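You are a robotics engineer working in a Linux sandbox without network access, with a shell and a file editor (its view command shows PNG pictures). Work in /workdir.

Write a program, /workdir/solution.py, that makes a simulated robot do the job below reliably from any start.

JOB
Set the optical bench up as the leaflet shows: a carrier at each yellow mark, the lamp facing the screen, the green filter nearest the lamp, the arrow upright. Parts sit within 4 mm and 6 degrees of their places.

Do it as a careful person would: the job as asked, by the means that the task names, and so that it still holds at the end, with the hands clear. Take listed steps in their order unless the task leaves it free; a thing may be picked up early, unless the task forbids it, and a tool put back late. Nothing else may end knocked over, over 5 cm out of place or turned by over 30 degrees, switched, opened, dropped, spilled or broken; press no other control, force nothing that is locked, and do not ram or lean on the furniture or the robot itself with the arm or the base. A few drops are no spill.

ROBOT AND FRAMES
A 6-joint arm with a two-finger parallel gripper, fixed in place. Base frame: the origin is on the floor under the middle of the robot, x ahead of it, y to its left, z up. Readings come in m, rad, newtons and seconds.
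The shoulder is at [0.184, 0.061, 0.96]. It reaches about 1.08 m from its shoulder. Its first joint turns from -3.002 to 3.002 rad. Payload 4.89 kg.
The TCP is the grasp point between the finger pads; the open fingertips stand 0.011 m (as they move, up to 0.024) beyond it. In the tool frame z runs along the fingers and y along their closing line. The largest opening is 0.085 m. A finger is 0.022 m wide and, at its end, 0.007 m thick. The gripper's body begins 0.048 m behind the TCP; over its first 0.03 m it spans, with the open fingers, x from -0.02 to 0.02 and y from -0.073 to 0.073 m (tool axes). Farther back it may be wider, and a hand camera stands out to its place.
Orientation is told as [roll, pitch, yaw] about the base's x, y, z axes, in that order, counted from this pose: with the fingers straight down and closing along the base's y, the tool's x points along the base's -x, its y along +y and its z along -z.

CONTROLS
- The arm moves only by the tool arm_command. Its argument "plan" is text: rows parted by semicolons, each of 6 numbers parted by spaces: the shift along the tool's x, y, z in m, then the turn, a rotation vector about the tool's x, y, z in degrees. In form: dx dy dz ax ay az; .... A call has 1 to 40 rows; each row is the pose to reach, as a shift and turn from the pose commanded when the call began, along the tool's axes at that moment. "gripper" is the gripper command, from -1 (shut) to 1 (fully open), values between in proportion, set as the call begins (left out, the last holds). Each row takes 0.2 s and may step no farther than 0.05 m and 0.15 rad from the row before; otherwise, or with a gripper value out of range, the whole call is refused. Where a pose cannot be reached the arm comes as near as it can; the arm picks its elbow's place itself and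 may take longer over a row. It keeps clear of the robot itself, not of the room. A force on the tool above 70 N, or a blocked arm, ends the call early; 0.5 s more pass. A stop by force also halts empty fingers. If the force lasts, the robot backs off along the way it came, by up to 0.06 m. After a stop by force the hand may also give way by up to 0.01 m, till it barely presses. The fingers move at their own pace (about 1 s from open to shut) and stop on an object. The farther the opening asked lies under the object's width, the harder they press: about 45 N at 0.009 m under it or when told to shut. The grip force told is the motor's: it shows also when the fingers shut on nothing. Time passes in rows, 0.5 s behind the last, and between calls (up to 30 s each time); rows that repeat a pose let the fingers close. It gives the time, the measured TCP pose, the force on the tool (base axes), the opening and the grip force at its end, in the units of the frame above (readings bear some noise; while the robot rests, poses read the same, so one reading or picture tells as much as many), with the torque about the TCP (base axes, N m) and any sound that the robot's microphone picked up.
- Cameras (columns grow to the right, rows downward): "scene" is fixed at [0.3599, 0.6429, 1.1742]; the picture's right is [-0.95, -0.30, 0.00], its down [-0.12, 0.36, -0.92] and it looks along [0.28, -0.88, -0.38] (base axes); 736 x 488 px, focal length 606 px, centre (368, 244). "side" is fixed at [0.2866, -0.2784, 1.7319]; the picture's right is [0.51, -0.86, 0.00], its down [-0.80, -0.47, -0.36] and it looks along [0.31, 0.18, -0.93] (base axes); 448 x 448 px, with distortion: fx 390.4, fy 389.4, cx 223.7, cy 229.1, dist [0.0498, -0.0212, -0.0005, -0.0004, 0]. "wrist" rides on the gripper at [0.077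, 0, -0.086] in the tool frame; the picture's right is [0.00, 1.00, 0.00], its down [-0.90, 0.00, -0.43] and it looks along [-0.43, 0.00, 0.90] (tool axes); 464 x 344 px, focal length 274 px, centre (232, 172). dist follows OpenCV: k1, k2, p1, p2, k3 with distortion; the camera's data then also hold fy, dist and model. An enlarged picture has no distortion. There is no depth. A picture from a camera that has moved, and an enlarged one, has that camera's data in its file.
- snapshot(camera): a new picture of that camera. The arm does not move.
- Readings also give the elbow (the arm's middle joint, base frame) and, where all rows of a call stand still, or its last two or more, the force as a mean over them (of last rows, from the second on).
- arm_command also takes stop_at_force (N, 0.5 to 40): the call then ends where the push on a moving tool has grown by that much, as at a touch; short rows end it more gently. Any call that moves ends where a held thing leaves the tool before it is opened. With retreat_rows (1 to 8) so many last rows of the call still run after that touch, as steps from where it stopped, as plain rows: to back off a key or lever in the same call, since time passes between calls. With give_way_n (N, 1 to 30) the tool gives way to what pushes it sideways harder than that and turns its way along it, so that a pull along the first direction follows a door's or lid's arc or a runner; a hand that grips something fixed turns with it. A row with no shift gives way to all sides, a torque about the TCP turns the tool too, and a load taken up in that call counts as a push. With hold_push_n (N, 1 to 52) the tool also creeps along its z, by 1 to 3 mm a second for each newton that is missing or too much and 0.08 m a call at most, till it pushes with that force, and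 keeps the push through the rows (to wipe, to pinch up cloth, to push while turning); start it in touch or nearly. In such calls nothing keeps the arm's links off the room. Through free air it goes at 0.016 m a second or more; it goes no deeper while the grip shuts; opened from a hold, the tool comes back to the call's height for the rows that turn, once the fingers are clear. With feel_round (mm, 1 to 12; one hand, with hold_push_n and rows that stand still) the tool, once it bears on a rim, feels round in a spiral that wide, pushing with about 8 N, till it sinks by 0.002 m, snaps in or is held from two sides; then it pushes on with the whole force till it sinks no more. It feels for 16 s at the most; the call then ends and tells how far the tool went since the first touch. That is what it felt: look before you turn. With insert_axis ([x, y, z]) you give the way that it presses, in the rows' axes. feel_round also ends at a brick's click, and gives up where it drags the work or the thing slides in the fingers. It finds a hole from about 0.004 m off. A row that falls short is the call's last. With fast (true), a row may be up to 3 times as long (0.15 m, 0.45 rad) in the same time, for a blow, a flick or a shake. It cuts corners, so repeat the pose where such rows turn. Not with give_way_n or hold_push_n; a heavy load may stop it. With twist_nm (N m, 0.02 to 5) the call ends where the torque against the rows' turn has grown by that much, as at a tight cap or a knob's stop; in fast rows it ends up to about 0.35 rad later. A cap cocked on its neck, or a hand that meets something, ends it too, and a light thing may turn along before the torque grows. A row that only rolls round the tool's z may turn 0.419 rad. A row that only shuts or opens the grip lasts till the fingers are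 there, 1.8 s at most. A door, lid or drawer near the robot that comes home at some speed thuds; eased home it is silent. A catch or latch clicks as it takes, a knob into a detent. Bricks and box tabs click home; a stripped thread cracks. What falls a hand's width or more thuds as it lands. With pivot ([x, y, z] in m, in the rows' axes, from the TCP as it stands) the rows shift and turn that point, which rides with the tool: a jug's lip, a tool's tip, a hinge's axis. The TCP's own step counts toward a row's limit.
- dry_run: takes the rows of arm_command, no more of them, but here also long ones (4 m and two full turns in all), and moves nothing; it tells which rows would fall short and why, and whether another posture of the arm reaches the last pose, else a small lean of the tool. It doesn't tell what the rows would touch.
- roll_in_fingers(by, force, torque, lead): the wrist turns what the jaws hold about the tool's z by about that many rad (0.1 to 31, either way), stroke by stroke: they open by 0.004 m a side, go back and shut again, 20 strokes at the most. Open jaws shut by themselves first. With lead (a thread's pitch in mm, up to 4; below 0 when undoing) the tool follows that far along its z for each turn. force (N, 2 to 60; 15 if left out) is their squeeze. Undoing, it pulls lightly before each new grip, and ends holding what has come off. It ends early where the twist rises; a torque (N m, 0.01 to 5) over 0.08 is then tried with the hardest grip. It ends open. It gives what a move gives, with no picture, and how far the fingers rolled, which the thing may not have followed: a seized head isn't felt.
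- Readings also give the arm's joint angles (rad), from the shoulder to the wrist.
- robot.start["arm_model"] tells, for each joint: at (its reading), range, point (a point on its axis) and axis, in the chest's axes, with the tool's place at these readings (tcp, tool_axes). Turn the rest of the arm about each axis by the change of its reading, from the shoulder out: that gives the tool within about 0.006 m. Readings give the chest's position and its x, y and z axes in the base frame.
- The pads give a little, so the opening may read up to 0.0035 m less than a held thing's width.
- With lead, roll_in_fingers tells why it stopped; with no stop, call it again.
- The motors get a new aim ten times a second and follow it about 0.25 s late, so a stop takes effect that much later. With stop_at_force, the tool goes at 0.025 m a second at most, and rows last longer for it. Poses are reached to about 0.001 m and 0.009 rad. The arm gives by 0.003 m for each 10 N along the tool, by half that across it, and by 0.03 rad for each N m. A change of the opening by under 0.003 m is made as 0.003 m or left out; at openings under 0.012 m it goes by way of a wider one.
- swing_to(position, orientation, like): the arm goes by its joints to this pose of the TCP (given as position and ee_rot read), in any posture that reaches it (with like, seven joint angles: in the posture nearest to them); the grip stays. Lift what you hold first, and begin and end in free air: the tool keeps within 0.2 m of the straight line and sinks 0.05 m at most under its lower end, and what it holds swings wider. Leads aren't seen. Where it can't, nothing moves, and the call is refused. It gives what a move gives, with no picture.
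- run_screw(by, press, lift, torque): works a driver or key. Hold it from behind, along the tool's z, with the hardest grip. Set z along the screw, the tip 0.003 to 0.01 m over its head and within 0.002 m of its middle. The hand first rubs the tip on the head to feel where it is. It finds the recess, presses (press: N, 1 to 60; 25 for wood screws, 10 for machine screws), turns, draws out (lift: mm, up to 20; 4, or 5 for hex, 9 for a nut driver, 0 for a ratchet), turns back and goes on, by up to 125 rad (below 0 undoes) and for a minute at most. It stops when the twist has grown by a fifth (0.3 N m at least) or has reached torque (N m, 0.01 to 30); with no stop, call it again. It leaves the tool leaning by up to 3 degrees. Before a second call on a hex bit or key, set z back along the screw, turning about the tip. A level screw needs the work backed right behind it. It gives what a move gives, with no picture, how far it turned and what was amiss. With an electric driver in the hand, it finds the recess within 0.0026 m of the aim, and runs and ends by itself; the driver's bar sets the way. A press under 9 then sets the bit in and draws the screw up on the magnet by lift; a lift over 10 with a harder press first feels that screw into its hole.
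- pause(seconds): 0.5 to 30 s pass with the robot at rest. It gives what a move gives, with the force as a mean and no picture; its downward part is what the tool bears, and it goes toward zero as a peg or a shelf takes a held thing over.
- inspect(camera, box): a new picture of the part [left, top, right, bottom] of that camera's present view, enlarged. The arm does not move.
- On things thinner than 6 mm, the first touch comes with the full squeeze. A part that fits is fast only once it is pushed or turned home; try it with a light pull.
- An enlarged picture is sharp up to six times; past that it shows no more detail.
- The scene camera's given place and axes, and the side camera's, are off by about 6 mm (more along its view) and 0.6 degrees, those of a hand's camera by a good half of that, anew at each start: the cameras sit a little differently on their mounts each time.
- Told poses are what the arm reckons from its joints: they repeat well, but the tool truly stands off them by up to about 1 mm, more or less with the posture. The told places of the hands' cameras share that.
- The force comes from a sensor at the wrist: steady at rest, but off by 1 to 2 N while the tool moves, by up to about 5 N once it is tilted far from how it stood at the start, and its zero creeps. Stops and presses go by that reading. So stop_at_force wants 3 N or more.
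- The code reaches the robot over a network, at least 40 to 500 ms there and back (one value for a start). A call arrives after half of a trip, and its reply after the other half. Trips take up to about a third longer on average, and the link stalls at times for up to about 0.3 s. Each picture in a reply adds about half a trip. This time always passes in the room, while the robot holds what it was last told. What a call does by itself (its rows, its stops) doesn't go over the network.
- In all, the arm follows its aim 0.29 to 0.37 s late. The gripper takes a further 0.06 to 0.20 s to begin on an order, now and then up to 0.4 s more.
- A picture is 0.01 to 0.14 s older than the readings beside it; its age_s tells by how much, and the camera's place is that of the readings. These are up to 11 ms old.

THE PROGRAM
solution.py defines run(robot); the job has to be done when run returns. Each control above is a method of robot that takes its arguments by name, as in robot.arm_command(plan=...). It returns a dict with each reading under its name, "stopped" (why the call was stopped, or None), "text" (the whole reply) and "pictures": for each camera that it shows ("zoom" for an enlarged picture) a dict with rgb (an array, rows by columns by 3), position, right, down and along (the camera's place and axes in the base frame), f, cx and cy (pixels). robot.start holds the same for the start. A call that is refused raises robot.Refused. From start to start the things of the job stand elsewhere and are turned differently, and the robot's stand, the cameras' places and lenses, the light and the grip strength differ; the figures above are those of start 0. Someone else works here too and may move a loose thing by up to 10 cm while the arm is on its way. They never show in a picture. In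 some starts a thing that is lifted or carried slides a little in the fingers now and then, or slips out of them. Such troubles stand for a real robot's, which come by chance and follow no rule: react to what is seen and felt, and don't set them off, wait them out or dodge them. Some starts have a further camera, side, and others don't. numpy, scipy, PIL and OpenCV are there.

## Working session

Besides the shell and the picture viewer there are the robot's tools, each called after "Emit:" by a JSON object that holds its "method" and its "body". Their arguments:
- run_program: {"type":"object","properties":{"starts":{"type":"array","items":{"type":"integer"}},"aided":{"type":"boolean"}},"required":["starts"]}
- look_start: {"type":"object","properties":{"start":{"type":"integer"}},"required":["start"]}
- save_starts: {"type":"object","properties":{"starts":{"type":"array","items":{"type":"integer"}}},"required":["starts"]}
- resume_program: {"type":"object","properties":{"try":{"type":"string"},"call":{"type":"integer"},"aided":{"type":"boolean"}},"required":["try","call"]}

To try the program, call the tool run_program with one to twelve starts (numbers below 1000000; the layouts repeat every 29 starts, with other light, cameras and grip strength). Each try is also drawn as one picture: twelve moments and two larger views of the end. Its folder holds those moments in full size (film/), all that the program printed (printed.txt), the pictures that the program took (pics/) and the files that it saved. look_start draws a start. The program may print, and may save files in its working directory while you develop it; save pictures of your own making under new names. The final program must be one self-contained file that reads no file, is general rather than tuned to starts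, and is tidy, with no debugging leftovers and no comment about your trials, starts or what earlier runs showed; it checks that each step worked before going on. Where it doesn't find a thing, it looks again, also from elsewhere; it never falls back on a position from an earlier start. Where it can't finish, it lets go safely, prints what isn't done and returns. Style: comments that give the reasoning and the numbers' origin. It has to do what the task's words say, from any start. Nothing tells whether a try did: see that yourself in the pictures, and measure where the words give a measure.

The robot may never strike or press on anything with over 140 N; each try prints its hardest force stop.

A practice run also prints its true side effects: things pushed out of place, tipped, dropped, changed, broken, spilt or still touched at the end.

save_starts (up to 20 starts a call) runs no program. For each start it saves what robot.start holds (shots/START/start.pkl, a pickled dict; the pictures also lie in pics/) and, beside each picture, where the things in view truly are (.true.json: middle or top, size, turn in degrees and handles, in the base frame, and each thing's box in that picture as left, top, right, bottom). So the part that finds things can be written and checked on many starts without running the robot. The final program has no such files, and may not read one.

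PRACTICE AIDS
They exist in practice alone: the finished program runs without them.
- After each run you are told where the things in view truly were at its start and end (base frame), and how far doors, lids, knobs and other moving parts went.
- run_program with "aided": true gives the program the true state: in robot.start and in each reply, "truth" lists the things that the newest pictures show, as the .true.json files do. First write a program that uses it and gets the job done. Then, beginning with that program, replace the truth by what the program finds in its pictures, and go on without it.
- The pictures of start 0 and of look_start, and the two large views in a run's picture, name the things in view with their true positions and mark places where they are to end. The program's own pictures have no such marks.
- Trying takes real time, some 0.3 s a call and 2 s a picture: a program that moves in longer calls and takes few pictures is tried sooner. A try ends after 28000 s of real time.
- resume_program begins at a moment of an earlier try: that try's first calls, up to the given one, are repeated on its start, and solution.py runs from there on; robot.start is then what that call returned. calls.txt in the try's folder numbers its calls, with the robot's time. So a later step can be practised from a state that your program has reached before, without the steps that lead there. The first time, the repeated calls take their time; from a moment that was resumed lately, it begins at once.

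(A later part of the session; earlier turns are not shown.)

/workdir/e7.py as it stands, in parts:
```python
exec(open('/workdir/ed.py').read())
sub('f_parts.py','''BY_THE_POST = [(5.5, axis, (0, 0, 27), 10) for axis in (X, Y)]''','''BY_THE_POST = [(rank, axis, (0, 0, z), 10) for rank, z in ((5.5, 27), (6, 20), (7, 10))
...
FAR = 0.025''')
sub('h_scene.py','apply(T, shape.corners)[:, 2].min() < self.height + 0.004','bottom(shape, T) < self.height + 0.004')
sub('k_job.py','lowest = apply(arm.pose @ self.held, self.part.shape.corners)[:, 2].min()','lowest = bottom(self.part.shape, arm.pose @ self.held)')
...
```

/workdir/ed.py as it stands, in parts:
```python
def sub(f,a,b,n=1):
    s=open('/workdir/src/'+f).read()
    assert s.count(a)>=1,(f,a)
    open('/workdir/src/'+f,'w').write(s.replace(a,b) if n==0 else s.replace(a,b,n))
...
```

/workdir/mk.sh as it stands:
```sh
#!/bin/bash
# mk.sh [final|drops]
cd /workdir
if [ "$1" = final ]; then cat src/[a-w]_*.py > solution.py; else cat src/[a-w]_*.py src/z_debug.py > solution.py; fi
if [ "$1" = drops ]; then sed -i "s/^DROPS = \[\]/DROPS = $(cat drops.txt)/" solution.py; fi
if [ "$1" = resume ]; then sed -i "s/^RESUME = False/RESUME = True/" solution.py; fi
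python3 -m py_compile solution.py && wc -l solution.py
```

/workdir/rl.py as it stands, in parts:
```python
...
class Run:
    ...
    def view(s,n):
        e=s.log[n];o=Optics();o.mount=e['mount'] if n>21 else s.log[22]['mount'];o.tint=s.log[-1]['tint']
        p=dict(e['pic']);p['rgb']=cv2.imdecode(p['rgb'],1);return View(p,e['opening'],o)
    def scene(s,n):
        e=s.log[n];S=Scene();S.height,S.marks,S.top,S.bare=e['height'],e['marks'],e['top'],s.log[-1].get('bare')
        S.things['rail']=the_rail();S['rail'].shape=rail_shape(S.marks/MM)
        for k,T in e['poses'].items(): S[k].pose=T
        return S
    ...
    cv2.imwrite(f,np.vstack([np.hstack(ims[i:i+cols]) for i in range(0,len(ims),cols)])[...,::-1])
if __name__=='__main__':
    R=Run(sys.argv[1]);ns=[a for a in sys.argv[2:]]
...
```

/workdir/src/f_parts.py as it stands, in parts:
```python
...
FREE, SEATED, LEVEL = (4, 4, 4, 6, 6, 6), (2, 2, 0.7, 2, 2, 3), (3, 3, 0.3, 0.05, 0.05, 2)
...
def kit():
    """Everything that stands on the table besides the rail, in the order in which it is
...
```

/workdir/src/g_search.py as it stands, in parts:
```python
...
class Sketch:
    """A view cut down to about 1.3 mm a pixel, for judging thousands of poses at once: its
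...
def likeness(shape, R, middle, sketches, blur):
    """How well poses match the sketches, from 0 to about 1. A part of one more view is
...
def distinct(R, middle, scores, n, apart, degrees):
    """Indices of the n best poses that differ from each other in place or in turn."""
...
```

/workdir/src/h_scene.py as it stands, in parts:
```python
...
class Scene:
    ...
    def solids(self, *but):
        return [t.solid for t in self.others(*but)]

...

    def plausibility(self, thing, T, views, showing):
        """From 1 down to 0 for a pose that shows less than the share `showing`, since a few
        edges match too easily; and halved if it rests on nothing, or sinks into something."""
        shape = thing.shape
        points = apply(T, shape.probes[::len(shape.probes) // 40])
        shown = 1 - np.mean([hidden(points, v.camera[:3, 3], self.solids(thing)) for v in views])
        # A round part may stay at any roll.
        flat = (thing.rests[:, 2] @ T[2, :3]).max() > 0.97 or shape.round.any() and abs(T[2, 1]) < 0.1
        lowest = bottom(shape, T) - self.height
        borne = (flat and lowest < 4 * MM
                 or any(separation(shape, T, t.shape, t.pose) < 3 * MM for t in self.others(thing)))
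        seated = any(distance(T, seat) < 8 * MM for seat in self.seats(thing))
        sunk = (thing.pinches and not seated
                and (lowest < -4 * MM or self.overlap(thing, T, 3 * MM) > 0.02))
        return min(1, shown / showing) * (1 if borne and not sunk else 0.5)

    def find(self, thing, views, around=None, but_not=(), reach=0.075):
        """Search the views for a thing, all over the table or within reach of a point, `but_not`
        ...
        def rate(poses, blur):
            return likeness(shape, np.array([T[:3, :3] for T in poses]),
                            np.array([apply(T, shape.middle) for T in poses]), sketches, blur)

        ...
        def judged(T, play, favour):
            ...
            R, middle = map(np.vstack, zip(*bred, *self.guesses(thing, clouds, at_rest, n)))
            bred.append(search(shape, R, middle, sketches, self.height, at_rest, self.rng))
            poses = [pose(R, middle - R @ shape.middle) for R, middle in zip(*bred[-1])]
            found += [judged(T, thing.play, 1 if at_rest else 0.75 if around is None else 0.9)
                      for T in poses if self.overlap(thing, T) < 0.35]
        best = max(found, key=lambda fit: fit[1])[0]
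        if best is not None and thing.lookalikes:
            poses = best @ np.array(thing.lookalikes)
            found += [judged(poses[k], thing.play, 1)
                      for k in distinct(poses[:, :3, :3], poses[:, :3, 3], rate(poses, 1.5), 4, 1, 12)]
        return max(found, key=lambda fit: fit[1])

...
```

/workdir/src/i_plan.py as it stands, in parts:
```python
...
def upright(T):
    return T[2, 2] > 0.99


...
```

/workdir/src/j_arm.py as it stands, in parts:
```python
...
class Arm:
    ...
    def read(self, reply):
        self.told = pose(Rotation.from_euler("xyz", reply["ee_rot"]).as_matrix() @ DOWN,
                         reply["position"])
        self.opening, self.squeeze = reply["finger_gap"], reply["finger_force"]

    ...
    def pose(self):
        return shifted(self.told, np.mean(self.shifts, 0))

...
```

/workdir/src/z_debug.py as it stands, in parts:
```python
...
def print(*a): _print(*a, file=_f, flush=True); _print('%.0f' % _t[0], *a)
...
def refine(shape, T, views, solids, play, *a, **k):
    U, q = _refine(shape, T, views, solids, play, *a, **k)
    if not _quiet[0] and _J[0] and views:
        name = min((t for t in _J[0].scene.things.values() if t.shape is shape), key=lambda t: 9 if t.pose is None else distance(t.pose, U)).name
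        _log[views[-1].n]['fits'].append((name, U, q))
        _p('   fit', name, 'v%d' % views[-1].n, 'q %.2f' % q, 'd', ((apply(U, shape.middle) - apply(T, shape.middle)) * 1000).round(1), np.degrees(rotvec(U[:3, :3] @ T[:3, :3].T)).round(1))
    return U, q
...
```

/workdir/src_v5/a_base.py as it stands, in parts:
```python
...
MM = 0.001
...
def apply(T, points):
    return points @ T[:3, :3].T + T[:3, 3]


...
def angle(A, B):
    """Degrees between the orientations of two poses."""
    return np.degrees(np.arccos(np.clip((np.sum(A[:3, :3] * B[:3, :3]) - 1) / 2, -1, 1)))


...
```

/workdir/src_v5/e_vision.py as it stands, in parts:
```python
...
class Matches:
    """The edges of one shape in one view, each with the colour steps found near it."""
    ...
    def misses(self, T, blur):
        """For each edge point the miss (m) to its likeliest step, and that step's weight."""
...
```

View /tmp/a.png

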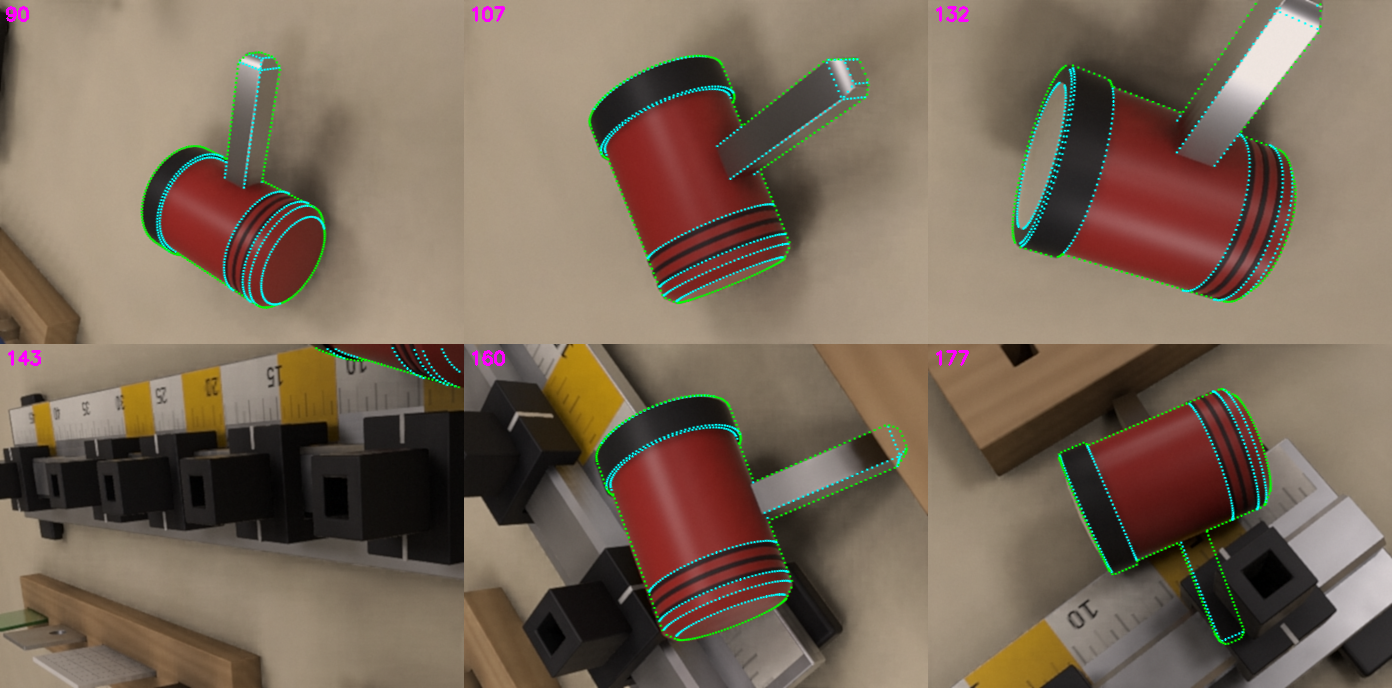

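```bash
cd /workdir; sed -n 95,222p src/e_vision.py
```

```text
    def onto(self, pixels, height):
        """Where the pixels' rays meet a level plane."""
        rays, eye = self.rays(pixels), self.camera[:3, 3]
        return eye + rays * (height - eye[2]) / np.minimum(rays[..., 2:], -1e-3)

    def sees(self, points, solids, border=3):
        pixels = self.project(points)[0]
        seen = ((pixels > border) & (pixels < self.size - 1 - border)).all(1)
        eye = self.camera[:3, 3]
        lifted = points[seen] + 0.4 * MM * unit(eye - points[seen])
        seen[seen] = ~hidden(lifted, eye, [self.hand] + solids)
        return seen

    def edges(self, shape, T, solids):
        """The edge points of a shape that show: place in the shape, pixel, unit normal in the
        picture, depth, and how sure each is to stand out."""
        k, sure = shape.showing(apply(inv(T), self.camera[:3, 3]))
        seen = self.sees(apply(T, shape.points[k]), solids)
        k, sure = k[seen], sure[seen]
        pixels, depth = self.project(apply(T, shape.points[k]))
        ahead = self.project(apply(T, shape.points[k] + 0.1 * MM * shape.along[k]))[0]
        return shape.points[k], pixels, unit(ahead - pixels)[:, ::-1] * [1, -1], depth, sure

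    def steps(self, pixels, normals, reach, most=4):
        """The strongest colour steps across each edge point, within `reach` pixels: their
        offsets along the normal, and strengths from 0 to 1."""
        offsets = np.arange(-reach - 1, reach + 2, dtype=np.float32)
        tangents = normals[:, ::-1] * [1, -1]
        grid = pixels[:, None] + offsets[:, None] * normals[:, None]
        dx, dy = (sum(sample(s, grid + k * tangents[:, None]) for k in (-1.5, 0, 1.5)) / 3
                  for s in self.slopes)
        across, aslant = (np.linalg.norm(dx * v[:, None, :1] + dy * v[:, None, 1:], axis=2)
                          for v in (normals, tangents))
        # Contrast counts against the local brightness, so black on grey is an edge too.
        contrast = np.maximum(across - 1.5 * aslant, 0) / (sample(self.brightness, grid) + 40)
        before, here, after = across[:, :-2], across[:, 1:-1], across[:, 2:]
        contrast = np.where((here > before) & (here >= after), contrast[:, 1:-1], 0)
        exact = offsets[1:-1] + 0.5 * (before - after) / np.minimum(before - 2 * here + after, -1e-6)
        best = np.argsort(-contrast, axis=1)[:, :most]
        contrast = np.take_along_axis(contrast, best, 1)
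        # The cameras' grain gives contrasts of about 0.01.
        return np.take_along_axis(exact, best, 1), contrast**2 / (contrast**2 + 0.03**2)


def sample(image, pixels):
    """Bilinear lookup; `pixels` is rows by columns by 2."""
    return cv2.remap(image, pixels.astype(np.float32), None, cv2.INTER_LINEAR,
                     borderMode=cv2.BORDER_REPLICATE)


# ---------------------------------------------------------------- fitting shapes to pictures

class Matches:
    """The edges of one shape in one view, each with the colour steps found near it."""

    def __init__(self, view, shape, T, solids, reach):
        self.view = view
        self.points, pixels, self.normals, depth, self.sure = view.edges(shape, T, solids)
        self.scale = depth / view.f                     # metres a pixel
        self.places = self.strength = np.zeros((0, 1))
        if len(pixels):
            offsets, self.strength = view.steps(pixels, self.normals,
                                                int(reach / np.median(self.scale)) + 2)
            self.places = np.sum(pixels * self.normals, 1)[:, None] + offsets

    def misses(self, T, blur):
        """For each edge point the miss (m) to its likeliest step, and that step's weight."""
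        pixels = self.view.project(apply(T, self.points))[0]
        miss = (self.places - np.sum(pixels * self.normals, 1)[:, None]) * self.scale[:, None]
        blur = np.maximum(blur, 0.7 * self.scale)[:, None]
        weight = self.strength * np.exp(-0.5 * (miss / blur)**2)
        best = np.arange(len(miss)), weight.argmax(1)
        return miss[best], weight[best]

    def gradient(self, T, frame):
        """How each edge point moves across its edge for a small twist about `frame`."""
        points = apply(T, self.points)
        local = apply(inv(self.view.camera), points)
        slope = np.c_[self.normals, -np.sum(self.normals * local[:, :2], 1) / local[:, 2]]
        slope = slope @ self.view.camera[:3, :3].T @ frame[:3, :3]
        return np.c_[slope, np.cross(apply(inv(frame), points), slope)]


def refine(shape, T, views, solids, play, frame=None, blurs=(2, 1.2, 0.7, 0.4, 0.3), prior=None):
    """Fit a shape's pose to the colour steps in the views. `play` is how far it may be from
    the prior pose, as standard deviations (3 x mm, 3 x degrees) in `frame`: level axes through
    its middle unless given. Returns the pose and the share of its edges that were found."""
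    prior = T if prior is None else prior
    frame = pose(p=apply(prior, shape.middle)) if frame is None else frame
    stiffness = np.diag(1 / (np.asarray(play) * np.repeat([MM, np.pi / 180], 3))**2)
    for blur in np.array(blurs) * MM:
        matches = [Matches(view, shape, T, solids, 2.5 * blur) for view in views]
        for _ in range(3):
            H = stiffness.copy()
            g = -stiffness @ untwist(inv(frame) @ T @ inv(prior) @ frame)
            for m in matches:
                miss, weight = m.misses(T, blur)
                J = m.gradient(T, frame)
                # Neighbouring points share their errors: about five count as one.
                weight = weight / (5 * np.maximum(blur, m.scale)**2)
                H += (J.T * weight) @ J
                g += (J.T * weight) @ miss
            T = frame @ twist(np.linalg.solve(H, g)) @ inv(frame) @ T
    found = np.concatenate([m.misses(T, 0.5 * MM)[1] for m in matches])
    counts = np.concatenate([m.sure for m in matches])
    return T, float(found @ counts / (counts.sum() + 5))



def calibrate(optics, shape, T, views):
    """Fit the camera's seat on the hand together with the pose of a shape that stood still
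    in views from many sides. Returns the pose."""
    # The seat is told to about 4 mm and 0.4 degrees; the shape is left free.
    stiffness = np.diag(1 / np.repeat([0.05, 0.2, 5 * MM, 0.007], 3)**2)
    for blur in np.array([7, 6, 5, 4, 3, 2.5, 2, 1.4, 1, 0.7, 0.5, 0.35, 0.3]) * MM:
        matches = [Matches(view, shape, T, [], 2.5 * blur) for view in views]
        for _ in range(3):
            H, g = stiffness.copy(), -stiffness @ np.r_[np.zeros(6), untwist(optics.mount)]
            for m in matches:
                miss, weight = m.misses(T, blur)
                J = np.c_[m.gradient(T, T), -m.gradient(T, m.view.camera)]
                weight = weight / (5 * np.maximum(blur, m.scale)**2)
                H += (J.T * weight) @ J
                g += (J.T * weight) @ miss
            step = np.linalg.solve(H, g)
            T, optics.mount = T @ twist(step[:6]), optics.mount @ twist(step[6:])
    return T
```

```bash
cd /workdir; export OMP_NUM_THREADS=1; cat > t27.py <<'EOF'
exec(open('rl.py').read().split("if __name__")[0])
def ev(sh,T,V,solids):
    f=c=0
    for v in V:
        m=Matches(v,sh,T,solids,1.25*MM);k=m.points[:,2]<0.04
        if len(k): f+=(m.misses(T,0.5*MM)[1]*m.sure)[k].sum();c+=m.sure[k].sum()
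    return f/len(V),c/len(V)
R=Run('019_start605');sh=R.kit['lamp'].shape
for n in 81,91,133,144,161,178,198:
    S=R.scene(n);t=S['lamp'];V=[R.view(k) for k in (n-2,n-1,n)]
    T,s=S.find(t,V,t.middle);sk=[Sketch(v,t.middle,[]) for v in V]
    P=T@np.array([np.eye(4)]+t.lookalikes);r=likeness(sh,P[:,:3,:3],apply_all:=np.array([apply(p,sh.middle) for p in P]),sk,1.5)
    print('#',n);out=[]
    for k in range(0,len(P)):
        U,q=refine(sh,P[k],V,S.solids(t),FREE,blurs=(2,1.3,.8,.5));out.append((ev(sh,U,V,S.solids(t)),q,8*k,angle(U,T),r[k],int((r>r[k]).sum()),S.plausibility(t,U,V,.25)))
    for o in [out[0]]+sorted(out[1:],key=lambda o:-o[0][0])[:5]: print('   ev %.1f/%.0f q %.2f roll %d->%.0f rate %.2f (#%d) pl %.1f'%(*o[0],*o[1:]))
EOF
python3 t27.py
```

```text
# 81
   ev 41.9/69 q 0.70 roll 0->0 rate 0.53 (#28) pl 1.0
   ev 42.1/69 q 0.70 roll 352->0 rate 0.52 (#31) pl 1.0
   ev 41.8/69 q 0.70 roll 8->0 rate 0.57 (#6) pl 1.0
   ev 18.6/69 q 0.62 roll 344->11 rate 0.59 (#1) pl 1.0
   ev 11.1/65 q 0.60 roll 336->18 rate 0.56 (#9) pl 1.0
   ev 8.1/46 q 0.62 roll 16->11 rate 0.59 (#0) pl 1.0
# 91
   ev 45.2/73 q 0.72 roll 0->0 rate 0.64 (#5) pl 1.0
   ev 45.6/73 q 0.72 roll 352->0 rate 0.61 (#26) pl 1.0
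   ev 45.2/73 q 0.72 roll 8->0 rate 0.63 (#15) pl 1.0
   ev 12.5/64 q 0.64 roll 344->14 rate 0.65 (#4) pl 1.0
   ev 9.4/60 q 0.63 roll 336->20 rate 0.57 (#36) pl 1.0
   ev 5.4/73 q 0.60 roll 16->11 rate 0.64 (#9) pl 1.0
# 133
   ev 37.7/49 q 0.80 roll 0->0 rate 0.74 (#0) pl 1.0
   ev 37.8/49 q 0.80 roll 352->0 rate 0.65 (#3) pl 1.0
   ev 37.7/49 q 0.80 roll 8->0 rate 0.66 (#1) pl 1.0
   ev 7.2/54 q 0.71 roll 344->14 rate 0.63 (#10) pl 1.0
   ev 4.5/52 q 0.70 roll 336->22 rate 0.60 (#30) pl 1.0
   ev 4.2/50 q 0.70 roll 24->24 rate 0.64 (#5) pl 1.0
# 144
   ev 0.4/6 q 0.72 roll 0->0 rate 0.47 (#0) pl 1.0
   ev 9.4/39 q 0.62 roll 248->110 rate 0.38 (#25) pl 1.0
   ev 8.2/12 q 0.76 roll 88->90 rate 0.42 (#4) pl 1.0
   ev 8.2/12 q 0.76 roll 96->90 rate 0.39 (#15) pl 1.0
   ev 7.9/40 q 0.61 roll 256->107 rate 0.39 (#14) pl 1.0
   ev 7.6/45 q 0.60 roll 296->62 rate 0.34 (#39) pl 1.0
# 161
   ev 42.2/57 q 0.75 roll 0->0 rate 0.63 (#0) pl 1.0
   ev 42.2/57 q 0.75 roll 352->0 rate 0.60 (#15) pl 1.0
   ev 42.2/57 q 0.75 roll 8->0 rate 0.61 (#7) pl 1.0
   ev 9.9/53 q 0.66 roll 344->14 rate 0.57 (#27) pl 1.0
   ev 8.3/63 q 0.63 roll 336->18 rate 0.56 (#29) pl 1.0
   ev 8.3/69 q 0.62 roll 200->164 rate 0.58 (#25) pl 1.0
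# 178
   ev 0.0/3 q 0.81 roll 0->0 rate 0.60 (#16) pl 1.0
   ev 21.1/32 q 0.82 roll 248->115 rate 0.66 (#0) pl 1.0
   ev 21.0/32 q 0.82 roll 240->115 rate 0.62 (#6) pl 1.0
   ev 5.9/41 q 0.73 roll 88->88 rate 0.62 (#8) pl 1.0
   ev 5.5/52 q 0.71 roll 56->58 rate 0.60 (#15) pl 1.0
   ev 5.5/26 q 0.77 roll 256->103 rate 0.59 (#23) pl 0.5
# 198
   ev 38.9/51 q 0.80 roll 0->0 rate 0.67 (#7) pl 1.0
   ev 38.9/51 q 0.80 roll 352->0 rate 0.65 (#13) pl 1.0
   ev 38.9/51 q 0.80 roll 8->0 rate 0.67 (#6) pl 1.0
   ev 9.4/48 q 0.73 roll 344->14 rate 0.62 (#30) pl 1.0
   ev 7.9/52 q 0.71 roll 24->18 rate 0.65 (#12) pl 0.5
   ev 7.3/69 q 0.68 roll 336->24 rate 0.65 (#14) pl 1.0
```

```bash
cd /workdir; cat > x1.py <<'EOF'
exec(open('/workdir/ed.py').read())
sub('h_scene.py','''    def plausibility(self''','''    def post_found(self, thing, T, views, blur):
        """How much of a part's post the views show in this pose: 1 for two long edges in three
        views. Nothing else tells how a round part is rolled."""
        matches = [Matches(view, thing.shape, T, self.solids(thing), 2.5 * blur) for view in views]
        return sum(m.misses(T, blur)[1] @ (m.sure * (m.points[:, 2] < 0.04)) for m in matches) / 160

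    def plausibility(self''')
sub('h_scene.py','''        return min(1, shown / showing) * (1 if borne and not sunk else 0.5)
''','''        if shape.round.any() and not seated:
            shown = min(shown, showing * (0.7 + 0.6 * self.post_found(thing, T, views, 0.5 * MM)))
        return min(1, shown / showing) * (1 if borne and not sunk else 0.5)
''')
sub('h_scene.py','''            found += [judged(poses[k], thing.play, 1)
                      for k in distinct(poses[:, :3, :3], poses[:, :3, 3], rate(poses, 1.5), 4, 1, 12)]
''','''            scores = (np.array([self.post_found(thing, T, views, 1.5 * MM) for T in poses])
                      if shape.round.any() else rate(poses, 1.5))
            found += [judged(poses[k], thing.play, 1)
                      for k in distinct(poses[:, :3, :3], poses[:, :3, 3], scores, 4, 1, 12)]
''')
EOF
python3 x1.py; export OMP_NUM_THREADS=1; cat > t28.py <<'EOF'
# round parts: start find from a wrong roll
exec(open('rl.py').read().split("if __name__")[0])
rng=np.random.default_rng(0);bad=0;N=0
for d in sorted(glob.glob('runs/01[3-9]_start*'))[int(sys.argv[1])::2]:
    try: R=Run(d)
    except Exception: continue
    out=[]
    for e in R.log[25:]:
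        for name,T0,q0 in e['fits']:
            n=e['n']
            if name in('lamp','lens') and not upright(T0) and len(e['fits'])==1 and e['opening']>0.083 and R.log[n-1]['opening']>0.083 and not R.log[n-1]['fits'] and e['poses'][name] is not None:
                S=R.scene(n);t=S[name];V=[R.view(k) for k in (n-2,n-1,n)]
                t.pose=T0@t.lookalikes[rng.integers(5,39)]@pose(p=[0,0,0]);t0=time.time()
                T,s=S.find(t,V,apply(T0,t.shape.middle));a=min(angle(T@w,T0) for w in t.twins);N+=1;bad+=a>5
                out.append('%s%d %.2f%s'%(name[:2],n,s,' DIFF %.0f q0 %.2f pf %.2f/%.2f'%(a,q0,S.post_found(t,T,V,.5*MM),S.post_found(t,T0,V,.5*MM)) if a>5 else ''))
    print(d[5:],out,'%.0fs'%(time.time()-t0),flush=True)
print(N,bad)
EOF
python3 t28.py 0 > /tmp/o0 2>&1 & python3 t28.py 1 > /tmp/o1 2>&1; wait; cat /tmp/o0 /tmp/o1
```

```text
013_start291 ['la101 0.63', 'la111 0.66'] 6s
013_start294 ['la81 0.61'] 6s
013_start313 ['la81 0.62 DIFF 20 q0 0.78 pf 0.80/0.05', 'la91 0.60'] 7s
014_start324 ['la104 0.60', 'la130 0.64'] 7s
014_start331 ['la104 0.62', 'la114 0.65'] 6s
014_start333 ['la173 0.70'] 7s
016_start360 ['la81 0.64', 'la91 0.63'] 6s
016_start364 ['la81 0.56', 'la91 0.68', 'la116 0.68', 'le220 0.58', 'le237 0.63'] 3s
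016_start367 ['la81 0.67', 'la107 0.66'] 6s
018_start368 ['la111 0.54', 'la137 0.60'] 6s
018_start372 ['la104 0.64'] 7s
018_start376 [] 8s
019_start602 ['la81 0.67', 'la91 0.68'] 7s
019_start606 ['la81 0.50', 'la91 0.64', 'la101 0.61 DIFF 96 q0 0.75 pf 0.72/0.00', 'la118 0.60', 'la135 0.58'] 7s
29 2
013_start292 ['la98 0.65', 'la104 0.65', 'la110 0.66'] 7s
013_start307 ['la81 0.52', 'la91 0.65', 'la117 0.64'] 8s
013_start317 ['la81 0.59'] 7s
014_start327 ['la104 0.62', 'la114 0.63'] 6s
014_start332 ['la113 0.65', 'la123 0.69'] 3s
015_start333 [] 4s
016_start361 ['la81 0.62', 'la91 0.65'] 3s
016_start366 ['la81 0.67', 'la91 0.66'] 6s
017_start360 [] 6s
018_start369 [] 7s
018_start374 ['la119 0.58', 'la129 0.65 DIFF 23 q0 0.73 pf 0.99/0.10', 'la139 0.63', 'la149 0.63', 'la159 0.65', 'la169 0.64', 'la179 0.64', 'la189 0.64', 'la199 0.64', 'la209 0.61', 'le299 0.61', 'le305 0.57', 'le311 0.54', 'la628 0.63', 'la638 0.61', 'la648 0.61', 'la658 0.65', 'la668 0.61', 'la678 0.59', 'la688 0.62', 'la698 0.64', 'la708 0.62', 'la718 0.66', 'le734 0.58', 'le740 0.62', 'le746 0.63'] 6s
019_start595 ['la81 0.62'] 6s
019_start605 ['la81 0.49', 'la91 0.55 DIFF 165 q0 0.66 pf 0.85/0.00', 'la108 0.60 DIFF 165 q0 0.66 pf 0.75/0.00', 'la133 0.67 DIFF 167 q0 0.67 pf 0.71/0.00', 'la144 0.30 DIFF 104 q0 0.72 pf 0.18/0.01', 'la161 0.57 DIFF 116 q0 0.73 pf 0.79/0.00', 'la178 0.60 DIFF 115 q0 0.81 pf 0.40/0.00', 'la198 0.63'] 6s
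019_start608 ['la81 0.65', 'la91 0.67'] 6s
52 7
```

```bash
cd /workdir; cat drops.txt; ./mk.sh drops
```

```text
[(['filter','arrow','aperture','screen'],2),(['lamp','lens','double frame','single frame','wide frame'],2),(['carrier 1','carrier 2','carrier 3','carrier 4','carrier 5'],1)]
2376 solution.py
```

Emit:
{"method": "run_program", "body": {"starts": [611,613,621,623,633]}}

```text
start 611: the program ran to its end; ended at 2104 s after 930 calls; force stops 0; side effects: none; picture: runs/020_start611/film.png
truly, at the start (base frame, m): bench rail middle [0.582, -0.084, 0.757], turned 89.0 degrees; rail carrier middle [0.423, -0.176, 0.762], turned 167.0 degrees; rail carrier middle [0.4, -0.256, 0.762], turned 165.0 degrees; rail carrier middle [0.48, -0.186, 0.762], turned -90.0 degrees; rail carrier middle [0.479, -0.323, 0.762], turned 24.0 degrees; rail carrier middle [0.562, -0.397, 0.762], turned 23.0 degrees; single frame middle [0.705, 0.202, 0.784], turned -90.0 degrees; bench lamp middle [0.779, 0.034, 0.756], turned 98.0 degrees; mounted lens middle [0.705, 0.02, 0.791], turned -90.0 degrees; wide frame middle [0.439, 0.171, 0.784], turned -74.0 degrees; double frame middle [0.585, 0.279, 0.754], turned 124.0 degrees; arrow target middle [0.722, -0.147, 0.771], turned -81.0 degrees; picture screen middle [0.737, -0.241, 0.773], turned -81.0 degrees; aperture plate middle [0.752, -0.335, 0.771], turned -81.0 degrees; colour filter middle [0.767, -0.413, 0.771], turned -81.0 degrees; post holder middle [0.455, 0.117, 0.752], turned -74.0 degrees
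truly, at the end (base frame, m): bench rail middle [0.582, -0.084, 0.757], turned 89.0 degrees; rail carrier middle [0.581, 0.097, 0.784], turned 89.0 degrees; rail carrier middle [0.577, -0.124, 0.784], turned 89.0 degrees; rail carrier middle [0.578, -0.054, 0.784], turned -91.0 degrees; rail carrier middle [0.576, -0.203, 0.784], turned -91.0 degrees; rail carrier middle [0.574, -0.283, 0.784], turned -91.0 degrees; single frame middle [0.576, -0.123, 0.823], turned -1.0 degrees; bench lamp middle [0.574, -0.281, 0.828], turned 179.0 degrees; mounted lens middle [0.578, -0.054, 0.83], turned 179.0 degrees; wide frame middle [0.581, 0.097, 0.823], turned 180.0 degrees; double frame middle [0.575, -0.203, 0.823], turned -1.0 degrees; arrow target middle [0.575, -0.194, 0.852], turned -1.0 degrees; picture screen middle [0.581, 0.097, 0.854], turned 180.0 degrees; aperture plate middle [0.576, -0.123, 0.852], turned 179.0 degrees; colour filter middle [0.575, -0.213, 0.852], turned 179.0 degrees; post holder middle [0.455, 0.117, 0.752], turned -74.0 degrees
160 carrier 1: the arm was stopped on its way
827 double frame: the arm was stopped on its way
1131 single frame: the arm was stopped on its way
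1484 filter: the arm was stopped on its way
1613 arrow: the arm was stopped on its way
END 403 pics 415 cpu 576 MB

start 613: the program ran to its end; ended at 3146 s after 1491 calls; force stops 0; side effects: none; picture: runs/020_start613/film.png
truly, at the start (base frame, m): bench rail middle [0.704, -0.187, 0.757], turned -91.0 degrees; rail carrier middle [0.579, -0.264, 0.762], turned -163.0 degrees; rail carrier middle [0.606, -0.382, 0.762], turned -75.0 degrees; rail carrier middle [0.506, -0.284, 0.762], turned 130.0 degrees; rail carrier middle [0.574, -0.532, 0.762], turned 36.0 degrees; rail carrier middle [0.575, -0.635, 0.762], turned -94.0 degrees; single frame middle [0.803, 0.033, 0.784], turned -90.0 degrees; bench lamp middle [0.871, -0.106, 0.756], turned 36.0 degrees; mounted lens middle [0.805, -0.149, 0.791], turned -90.0 degrees; wide frame middle [0.572, 0.036, 0.784], turned -85.0 degrees; double frame middle [0.581, -0.111, 0.775], turned -15.0 degrees; arrow target middle [0.814, -0.242, 0.771], turned -85.0 degrees; picture screen middle [0.822, -0.337, 0.773], turned -85.0 degrees; aperture plate middle [0.829, -0.431, 0.771], turned -85.0 degrees; colour filter middle [0.837, -0.511, 0.771], turned -85.0 degrees
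truly, at the end (base frame, m): bench rail middle [0.704, -0.187, 0.757], turned -91.0 degrees; rail carrier middle [0.712, 0.012, 0.784], turned 89.0 degrees; rail carrier middle [0.709, -0.147, 0.784], turned -91.0 degrees; rail carrier middle [0.711, -0.068, 0.784], turned -91.0 degrees; rail carrier middle [0.707, -0.217, 0.784], turned 89.0 degrees; rail carrier middle [0.704, -0.368, 0.784], turned -91.0 degrees; single frame middle [0.709, -0.147, 0.823], turned 179.0 degrees; bench lamp middle [0.712, 0.01, 0.828], turned -1.0 degrees; mounted lens middle [0.708, -0.217, 0.83], turned -1.0 degrees; wide frame middle [0.519, 0.254, 0.746], turned 94.0 degrees; double frame middle [0.711, -0.068, 0.823], turned -2.0 degrees; arrow target middle [0.711, -0.077, 0.852], turned 178.0 degrees; picture screen middle [0.822, -0.337, 0.773], turned -86.0 degrees; aperture plate middle [0.709, -0.147, 0.852], turned 179.0 degrees; colour filter middle [0.711, -0.059, 0.852], turned 178.0 degrees; plate holder middle [0.826, -0.377, 0.748], turned -86.0 degrees
204 carrier 2: the arm was stopped on its way
620 double frame: the arm was stopped on its way
1028 wide frame: the arm was stopped on its way
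1456 wide frame: the wide frame is not to be found
1827 wide frame: the wide frame is not to be found
1905 filter: the arm was stopped on its way
2711 wide frame: the wide frame is not to be found
3082 wide frame: the wide frame is not to be found
3146 Not done: the wide frame is not at its place.
3146 Not done: the screen is not at its place.
END 688 pics 950 cpu 683 MB

start 621: the program ran to its end; ended at 2064 s after 944 calls; force stops 0; side effects: none; picture: runs/020_start621/film.png
truly, at the start (base frame, m): bench rail middle [0.757, -0.137, 0.757], turned -90.0 degrees; rail carrier middle [0.637, -0.115, 0.762], turned -91.0 degrees; rail carrier middle [0.625, -0.184, 0.762], turned -156.0 degrees; rail carrier middle [0.633, -0.267, 0.762], turned 37.0 degrees; rail carrier middle [0.615, -0.339, 0.762], turned -145.0 degrees; rail carrier middle [0.813, -0.53, 0.762], turned -124.0 degrees; single frame middle [0.855, 0.152, 0.784], turned -90.0 degrees; bench lamp middle [0.96, 0.15, 0.756], turned -1.0 degrees; mounted lens middle [0.855, -0.03, 0.791], turned -90.0 degrees; wide frame middle [0.655, 0.108, 0.784], turned -104.0 degrees; double frame middle [0.756, 0.252, 0.754], turned -71.0 degrees; arrow target middle [0.88, -0.156, 0.771], turned -91.0 degrees; picture screen middle [0.878, -0.251, 0.773], turned -91.0 degrees; aperture plate middle [0.877, -0.346, 0.771], turned -91.0 degrees; colour filter middle [0.878, -0.426, 0.771], turned -91.0 degrees; post holder middle [0.641, 0.054, 0.752], turned -104.0 degrees
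truly, at the end (base frame, m): bench rail middle [0.757, -0.137, 0.757], turned -90.0 degrees; rail carrier middle [0.761, 0.062, 0.784], turned -91.0 degrees; rail carrier middle [0.761, -0.017, 0.784], turned 90.0 degrees; rail carrier middle [0.761, -0.097, 0.784], turned -90.0 degrees; rail carrier middle [0.761, -0.167, 0.784], turned 90.0 degrees; rail carrier middle [0.759, -0.317, 0.784], turned -90.0 degrees; single frame middle [0.76, -0.097, 0.823], turned 180.0 degrees; bench lamp middle [0.76, 0.06, 0.828], turned -1.0 degrees; mounted lens middle [0.761, -0.167, 0.83], turned 180.0 degrees; wide frame middle [0.759, -0.317, 0.823], turned -180.0 degrees; double frame middle [0.761, -0.017, 0.823], turned -1.0 degrees; arrow target middle [0.761, -0.026, 0.852], turned 179.0 degrees; picture screen middle [0.76, -0.317, 0.854], turned -180.0 degrees; aperture plate middle [0.76, -0.097, 0.852], turned 0.0 degrees; colour filter middle [0.761, -0.008, 0.852], turned 179.0 degrees; plate holder middle [0.879, -0.291, 0.748], turned -91.0 degrees
210 carrier 2: the arm was stopped on its way
719 double frame: the arm was stopped on its way
1072 lens: the arm was stopped on its way
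1181 lens: the lens did not come up
1461 filter: the arm was stopped on its way
1658 aperture: the arm was stopped on its way
END 408 pics 436 cpu 608 MB

start 623: the program ran to its end; ended at 4430 s after 1961 calls; force stops 0; side effects: ob back on the floor; picture: runs/020_start623/film.png
truly, at the start (base frame, m): bench rail middle [0.696, -0.06, 0.757], turned -90.0 degrees; rail carrier middle [0.594, -0.099, 0.762], turned -75.0 degrees; rail carrier middle [0.561, -0.229, 0.762], turned 75.0 degrees; rail carrier middle [0.588, -0.314, 0.762], turned 115.0 degrees; rail carrier middle [0.683, -0.407, 0.762], turned 30.0 degrees; rail carrier middle [0.618, -0.534, 0.762], turned 14.0 degrees; single frame middle [0.803, 0.185, 0.784], turned -91.0 degrees; bench lamp middle [0.891, -0.027, 0.756], turned -177.0 degrees; mounted lens middle [0.8, 0.003, 0.791], turned -91.0 degrees; wide frame middle [0.564, 0.231, 0.784], turned -76.0 degrees; double frame middle [0.566, -0.006, 0.754], turned -60.0 degrees; arrow target middle [0.802, -0.145, 0.771], turned -92.0 degrees; picture screen middle [0.798, -0.24, 0.773], turned -92.0 degrees; aperture plate middle [0.795, -0.335, 0.771], turned -92.0 degrees; colour filter middle [0.795, -0.415, 0.771], turned -92.0 degrees
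truly, at the end (base frame, m): bench rail middle [0.696, -0.06, 0.757], turned -90.0 degrees; rail carrier middle [0.701, 0.139, 0.784], turned 90.0 degrees; rail carrier middle [0.701, 0.059, 0.784], turned 90.0 degrees; rail carrier middle [0.7, -0.02, 0.784], turned 90.0 degrees; rail carrier middle [0.7, -0.089, 0.784], turned -91.0 degrees; rail carrier middle [0.699, -0.241, 0.784], turned -90.0 degrees; single frame middle [0.7, -0.02, 0.823], turned 179.0 degrees; bench lamp middle [0.701, 0.137, 0.828], turned 0.0 degrees; mounted lens middle [0.7, -0.089, 0.83], turned 180.0 degrees; wide frame middle [-0.35, 0.676, 0.006], turned 42.0 degrees; double frame middle [0.701, 0.06, 0.823], turned 180.0 degrees; arrow target middle [0.701, 0.051, 0.852], turned 180.0 degrees; picture screen middle [0.8, -0.243, 0.773], turned -92.0 degrees; aperture plate middle [0.701, -0.019, 0.852], turned 179.0 degrees; colour filter middle [0.702, 0.069, 0.852], turned 0.0 degrees; plate holder middle [0.798, -0.283, 0.748], turned -92.0 degrees
313 carrier 4: the arm was stopped on its way
852 lens: the arm was stopped on its way
1151 wide frame: the arm was stopped on its way
1575 wide frame: the wide frame is not to be found
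1948 wide frame: the wide frame is not to be found
2024 filter: the arm was stopped on its way
2160 filter: the jaws did not close squarely on the filter
2823 aperture: the aperture is not to be found
2921 aperture: no grip on the aperture is free
2967 aperture: no grip on the aperture is free
3366 wide frame: the wide frame is not to be found
3731 wide frame: the wide frame is not to be found
4031 aperture: the arm was stopped on its way
4254 aperture: the jaws did not close squarely on the aperture
4319 aperture: the jaws did not close squarely on the aperture
4430 , line 1954, in examine
    views = self.close_ups(thing, apply(thing.pose, thing.shape.skin),
                           spin=(0, 45, -45)[attempt % 3])
  File "solution.py", line 1894, in close_ups
    views.append(self.arm.picture(middle + 1.15 * (points - middle)))
                 ~~~~~~~~~~~~~~~~^^^^^^^^^^^^^^^^^^^^^^^^^^^^^^^^^^^
  File "solution.py", line 1775, in picture
    return self.view(self.robot.inspect(camera="wrist", box=box)["pictures"]["zoom"])
           ~~~~~~~~~^^^^^^^^^^^^^^^^^^^^^^^^^^^^^^^^^^^^^^^^^^^^^^^^^^^^^^^^^^^^^^^^^
  File "solution.py", line 2279, in g
    if after: after(self, r, *a, **k)
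              ~~~~~^^^^^^^^^^^^^^^^^^
  File "solution.py", line 2293, in _view
    if _n[0] > (900 if DROPS else 520): raise SystemError('too many pictures')
                                        ^^^^^^^^^^^^^^^^^^^^^^^^^^^^^^^^^^^^^^
SystemError: too many pictures

END 901 pics 1503 cpu 719 MB

start 633: the program ran to its end; ended at 994 s after 497 calls; force stops 0; side effects: none; picture: runs/020_start633/film.png
truly, at the start (base frame, m): bench rail middle [0.645, -0.062, 0.757], turned 91.0 degrees; rail carrier middle [0.527, -0.01, 0.762], turned 141.0 degrees; rail carrier middle [0.514, -0.136, 0.762], turned 53.0 degrees; rail carrier middle [0.504, -0.221, 0.762], turned -96.0 degrees; rail carrier middle [0.502, -0.342, 0.762], turned 105.0 degrees; rail carrier middle [0.588, -0.407, 0.762], turned 140.0 degrees; single frame middle [0.779, 0.182, 0.784], turned -90.0 degrees; bench lamp middle [0.853, 0.109, 0.756], turned -123.0 degrees; mounted lens middle [0.78, 0.0, 0.791], turned -90.0 degrees; wide frame middle [0.532, 0.251, 0.784], turned -94.0 degrees; double frame middle [0.656, 0.283, 0.754], turned -22.0 degrees; arrow target middle [0.802, -0.09, 0.771], turned -102.0 degrees; picture screen middle [0.783, -0.183, 0.773], turned -102.0 degrees; aperture plate middle [0.764, -0.276, 0.771], turned -102.0 degrees; colour filter middle [0.749, -0.355, 0.771], turned -102.0 degrees; post holder middle [0.528, 0.195, 0.752], turned -94.0 degrees
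truly, at the end (base frame, m): bench rail middle [0.645, -0.062, 0.757], turned 91.0 degrees; rail carrier middle [0.638, 0.118, 0.784], turned 91.0 degrees; rail carrier middle [0.641, -0.032, 0.784], turned -89.0 degrees; rail carrier middle [0.642, -0.102, 0.784], turned 91.0 degrees; rail carrier middle [0.643, -0.182, 0.784], turned 91.0 degrees; rail carrier middle [0.645, -0.263, 0.784], turned 91.0 degrees; single frame middle [0.779, 0.182, 0.784], turned -90.0 degrees; bench lamp middle [0.646, -0.261, 0.828], turned -179.0 degrees; mounted lens middle [0.78, 0.0, 0.791], turned -90.0 degrees; wide frame middle [0.532, 0.251, 0.784], turned -94.0 degrees; double frame middle [0.644, -0.182, 0.823], turned -179.0 degrees; arrow target middle [0.811, -0.092, 0.771], turned -102.0 degrees; picture screen middle [0.791, -0.185, 0.773], turned -102.0 degrees; aperture plate middle [0.77, -0.277, 0.771], turned -102.0 degrees; colour filter middle [0.751, -0.355, 0.771], turned -102.0 degrees; plate holder middle [0.781, -0.223, 0.748], turned -102.0 degrees
opped on its way
938 carrier 5: the arm was stopped on its way
939 carrier 5: the arm was stopped on its way
941 carrier 5: the arm was stopped on its way
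942 lamp: the arm was stopped on its way
944 lamp: the arm was stopped on its way
945 lamp: the arm was stopped on its way
946 lamp: the arm was stopped on its way
948 double frame: the arm was stopped on its way
949 double frame: the arm was stopped on its way
951 double frame: the arm was stopped on its way
952 double frame: the arm was stopped on its way
954 single frame: the arm was stopped on its way
955 single frame: the arm was stopped on its way
957 single frame: the arm was stopped on its way
958 single frame: the arm was stopped on its way
960 lens: the arm was stopped on its way
961 lens: the arm was stopped on its way
963 lens: the arm was stopped on its way
964 lens: the arm was stopped on its way
966 wide frame: the arm was stopped on its way
967 wide frame: the arm was stopped on its way
969 wide frame: the arm was stopped on its way
970 wide frame: the arm was stopped on its way
972 filter: the arm was stopped on its way
973 filter: the arm was stopped on its way
974 filter: the arm was stopped on its way
976 filter: the arm was stopped on its way
977 arrow: the arm was stopped on its way
979 arrow: the arm was stopped on its way
980 arrow: the arm was stopped on its way
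982 arrow: the arm was stopped on its way
983 aperture: the arm was stopped on its way
985 aperture: the arm was stopped on its way
986 aperture: the arm was stopped on its way
987 aperture: the arm was stopped on its way
989 screen: the arm was stopped on its way
990 screen: the arm was stopped on its way
992 screen: the arm was stopped on its way
993 screen: the arm was stopped on its way
994 Stopped: the arm was stopped on its way.
994 Not done: the carrier 1 is not at its place.
994 Not done: the carrier 2 is not at its place.
994 Not done: the carrier 3 is not at its place.
994 Not done: the carrier 4 is not at its place.
994 Not done: the carrier 5 is not at its place.
994 Not done: the lamp is not at its place.
994 Not done: the double frame is not at its place.
994 Not done: the single frame is not at its place.
994 Not done: the lens is not at its place.
994 Not done: the wide frame is not at its place.
994 Not done: the filter is not at its place.
994 Not done: the arrow is not at its place.
994 Not done: the aperture is not at its place.
994 Not done: the screen is not at its place.
END 178 pics 339 cpu 593 MB
```

```bash
cd /workdir; grep -n "DROP" runs/020_start633/log.txt; n=$(grep -n "was stopped on its way" runs/020_start633/log.txt | sed -n 2p | cut -d: -f1); sed -n "$((n-22)),$((n+14))p" runs/020_start633/log.txt | cut -c1-260
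```

```text
74: 236.7| 125 DROP carrier 3 5 14 [ 542.6 -196.1  841.4] [-0.1  0.2 85.6]
153: 514.2| 164 DROP lamp 26 32 [ 670.4 -265.2  886.5] [0.6 4.1 2.7]
 442.0| 154    fit rail v98 q 0.82 d [ 0.2  0.1 -0.1] [-0.  0. -0.]
 442.0| 154    settle [ 0.4  0.2 -0.2] [0.2 0.2 0. ]
 446.6| 154    in, short -0.0 [0.0, 0.4, 3.4]
 447.8| 154    jaws 38.0 -> 38.4 0N [0.4, -0.6, -0.1]
 459.8| 155   find carrier 5 v101 0.71 ([0.6376, 0.1181, 0.7847], 0)
 459.8| 155    fit carrier 5 v101 q 0.86 d [-0.  0.  0.] [-0.  0. -0.]
 459.8| 155   mis 0.23 [ 0.7 -0.2  0.4] [0.1 0.1 0.2]
 459.8| 155 == lamp
 468.6| 158   find lamp v104 0.70 ([0.8522, 0.1081, 0.7568], 74)
 468.6| 158    fit lamp v104 q 0.81 d [ 0. -0. -0.] [ 0.  -0.1  0. ]
 468.6| 158 == carrier 1
 482.7| 159   find carrier 1 v107 0.75 ([0.6434, -0.2623, 0.7844], 0)
 482.7| 159    fit carrier 1 v107 q 0.83 d [-0. -0.  0.] [-0.2 -0.2 -0. ]
 482.7| 159   mis 0.17 [-0.1  0.1  0.6] [-0.3  0.4  0.2]
 482.7| 163   plan 7.0 rank 1.8 w 62 lean 14 60 room 0.004 0.008 direct +0
 488.7| 163    jaws 70.0 -> 70.3 0N [1.8, 0.2, -0.6]
 494.6| 163    fit lamp v108 q 0.85 d [ 0.1  0.3 -0.3] [ 0.1  0.  -0. ]
 497.4| 163    fit lamp v109 q 0.82 d [ 0.1  0.2 -0. ] [0.1 0.1 0. ]
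 497.4| 163    settle [0.2 0.1 1. ] [0.3 0.  0. ]
 499.4| 163    jaws 53.0 -> 61.9 33N [-0.1, -0.1, 1.2]
 506.9| 164    held v110 q 0.83 [ 0.2  0.2 -0.5] [-0.1  0.1 -0.2] 
 514.2| 164 DROP lamp 26 32 [ 670.4 -265.2  886.5] [0.6 4.1 2.7]
lamp: the arm was stopped on its way
 518.2| 164    jaws 53.0 -> 53.1 0N [1.2, 0.4, -3.6]
 570.7| 166   gone arrow
 570.7| 167   gone screen
 570.7| 167   gone aperture
 570.7| 177   find arrow v127 0.16 ([0.7225, 0.5443, 0.7449], 92)
 570.7| 188   find screen v127 0.38 ([0.7889, -0.1847, 0.7733], 3)
 570.7| 197   find aperture v127 0.20 ([0.7651, -0.277, 0.7726], 3)
 570.7| 214   find lamp v127 0.49 ([0.7486, -0.1031, 0.7614], 67)
 570.7| 234   find lamp v127 0.49 ([0.7486, -0.1031, 0.7614], 67)
 609.5| 237   find lamp v130 0.70 ([0.7488, -0.1032, 0.7618], 67)
 609.5| 237    fit lamp v130 q 0.80 d [-0. -0. -0.] [ 0. -0.  0.]
 609.5| 237 == carrier 1
 620.8| 238   find carrier 1 v133 0.77 ([0.6435, -0.2626, 0.7845], 0)
 620.8| 238    fit carrier 1 v133 q 0.85 d [-0.  0.  0.] [-0. -0.  0.]
```

```bash
cd /workdir; n=$(grep -n "DROP wide" runs/020_start613/log.txt | cut -d: -f1); sed -n "$((n-3)),$((n+34))p" runs/020_start613/log.txt | cut -c1-200; echo; n=$(grep -n "DROP wide" runs/020_start623/log.txt | cut -d: -f1); sed -n "$((n-10)),$((n+6))p" runs/020_start623/log.txt | cut -c1-200
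```

```text
1018.6| 279    settle [ 0.2 -0.1  0.1] [ 0.   0.1 -0.2]
1020.3| 279    jaws -0.5 -> 8.3 39N [0.4, 0.4, 0.6]
1023.0| 280    held v202 q 0.86 [ 0.2 -0.   0.2] [-0.2  0.2 -0. ] 
1025.5| 280 DROP wide frame 3 30 [571.1  37.3 898.5] [-0.2 -0.1 93.2]
1027.2| 280    SOUND ['heard: thud']
wide frame: the arm was stopped on its way
1029.8| 280    jaws -0.5 -> 0.0 28N [0.3, 0.7, 0.3]
1078.2| 295   find wide frame v219 0.12 ([1.0815, -0.6139, 0.7942], 52)
1078.2| 309   find wide frame v219 0.04 ([0.7106, -0.0122, 0.7753], 50)
1153.2| 323   find wide frame v236 0.12 ([1.0773, -0.6563, 0.7918], 51)
1153.2| 337   find wide frame v236 0.04 ([0.7086, -0.0103, 0.7779], 173)
1227.4| 353   find wide frame v253 0.09 ([1.1017, -0.6799, 0.7708], 66)
1227.4| 366   find wide frame v253 0.07 ([0.4648, 0.0633, 0.7628], 38)
1303.2| 380   find wide frame v270 0.13 ([1.0855, -0.6446, 0.7854], 119)
1303.2| 390   find wide frame v270 0.15 ([0.4631, 0.0971, 0.7717], 39)
1336.0| 393   find wide frame v273 0.09 ([0.4674, 0.1914, 0.7798], 174)
1384.5| 407   find wide frame v290 0.10 ([1.069, -0.6345, 0.8042], 127)
1384.5| 419   find wide frame v290 0.03 ([0.7076, -0.0306, 0.7793], 34)
1456.0| 435   find wide frame v307 0.11 ([1.0483, -0.6209, 0.8225], 48)
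1456.0| 448   find wide frame v307 0.06 ([0.466, 0.0236, 0.7677], 36)
wide frame: the wide frame is not to be found
1532.6| 464   find wide frame v324 0.13 ([1.0615, -0.6634, 0.8049], 50)
1532.6| 477   find wide frame v324 0.05 ([0.464, 0.1412, 0.7694], 46)
1608.6| 493   find wide frame v341 0.11 ([1.0729, -0.6415, 0.7978], 52)
1608.6| 507   find wide frame v341 0.04 ([0.7063, -0.0405, 0.7902], 26)
1683.7| 521   find wide frame v358 0.11 ([1.0937, -0.6798, 0.774], 51)
1683.7| 532   find wide frame v358 0.07 ([0.4628, 0.0114, 0.7591], 41)
1756.1| 546   find wide frame v375 0.13 ([1.0907, -0.6453, 0.781], 108)
1756.1| 556   find wide frame v375 0.04 ([0.7127, -0.0024, 0.7763], 122)
1826.7| 571   find wide frame v392 0.12 ([1.0744, -0.6372, 0.7972], 54)
1826.7| 584   find wide frame v392 0.04 ([0.7077, -0.0403, 0.7818], 6)
wide frame: the wide frame is not to be found
1826.7| 584 == filter
1863.6| 585   find filter v395 0.69 ([0.8375, -0.51, 0.7727], 1)
1863.6| 585    fit filter v395 q 0.79 d [-0. -0.  0.] [ 0.   0.  -0.1]
1863.6| 585 == double frame
1876.4| 586   find double frame v398 0.78 ([0.7116, -0.0661, 0.824], 0)
1876.4| 586    fit double frame v398 q 0.82 d [ 0.  0. -0.] [0.  0.  0.1]

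1124.7| 313   find carrier 5 v206 0.79 ([0.6979, -0.241, 0.7853], 0)
1124.7| 313    fit carrier 5 v206 q 0.81 d [-0. -0. -0.] [-0.1  0.1 -0. ]
1124.7| 313   mis 0.15 [ 0.2  0.4 -0.4] [-0.1 -0.2 -0.3]
1124.7| 316   plan 1.5 rank 1.5 w 8 lean 0 0 room 0.008 0.008 direct +0
1131.1| 316    jaws 24.5 -> 24.3 0N [0.4, -0.9, -0.6]
1139.3| 317    fit wide frame v207 q 0.90 d [-0.1 -0.2  0.5] [ 0.1 -0.4 -0.4]
1142.5| 317    fit wide frame v208 q 0.86 d [-0.   0.1  0.2] [-0.  -0.1 -0.1]
1142.5| 317    settle [ 0.6 -0.2 -0.3] [-0.1  0.1 -0.5]
1144.3| 317    jaws -0.5 -> 8.3 43N [-1.0, -0.4, 0.4]
1147.0| 317    held v209 q 0.80 [-0.2 -0.4  0.6] [-0.1  0.1 -0. ] 
1147.0| 318 DROP wide frame 0 32 [563.1 230.9 796.8] [  0.1  -0.1 104.3]
1151.0| 318    SOUND ['heard: thud, thud, thud']
wide frame: the arm was stopped on its way
1152.3| 318    jaws -0.5 -> 0.0 31N [-0.7, 0.0, -0.8]
1200.1| 332   find wide frame v226 0.12 ([1.073, -0.4641, 0.801], 88)
1200.1| 345   find wide frame v226 0.03 ([0.7004, 0.1127, 0.7772], 47)
1272.0| 360   find wide frame v243 0.14 ([1.0758, -0.516, 0.7907], 52)
```

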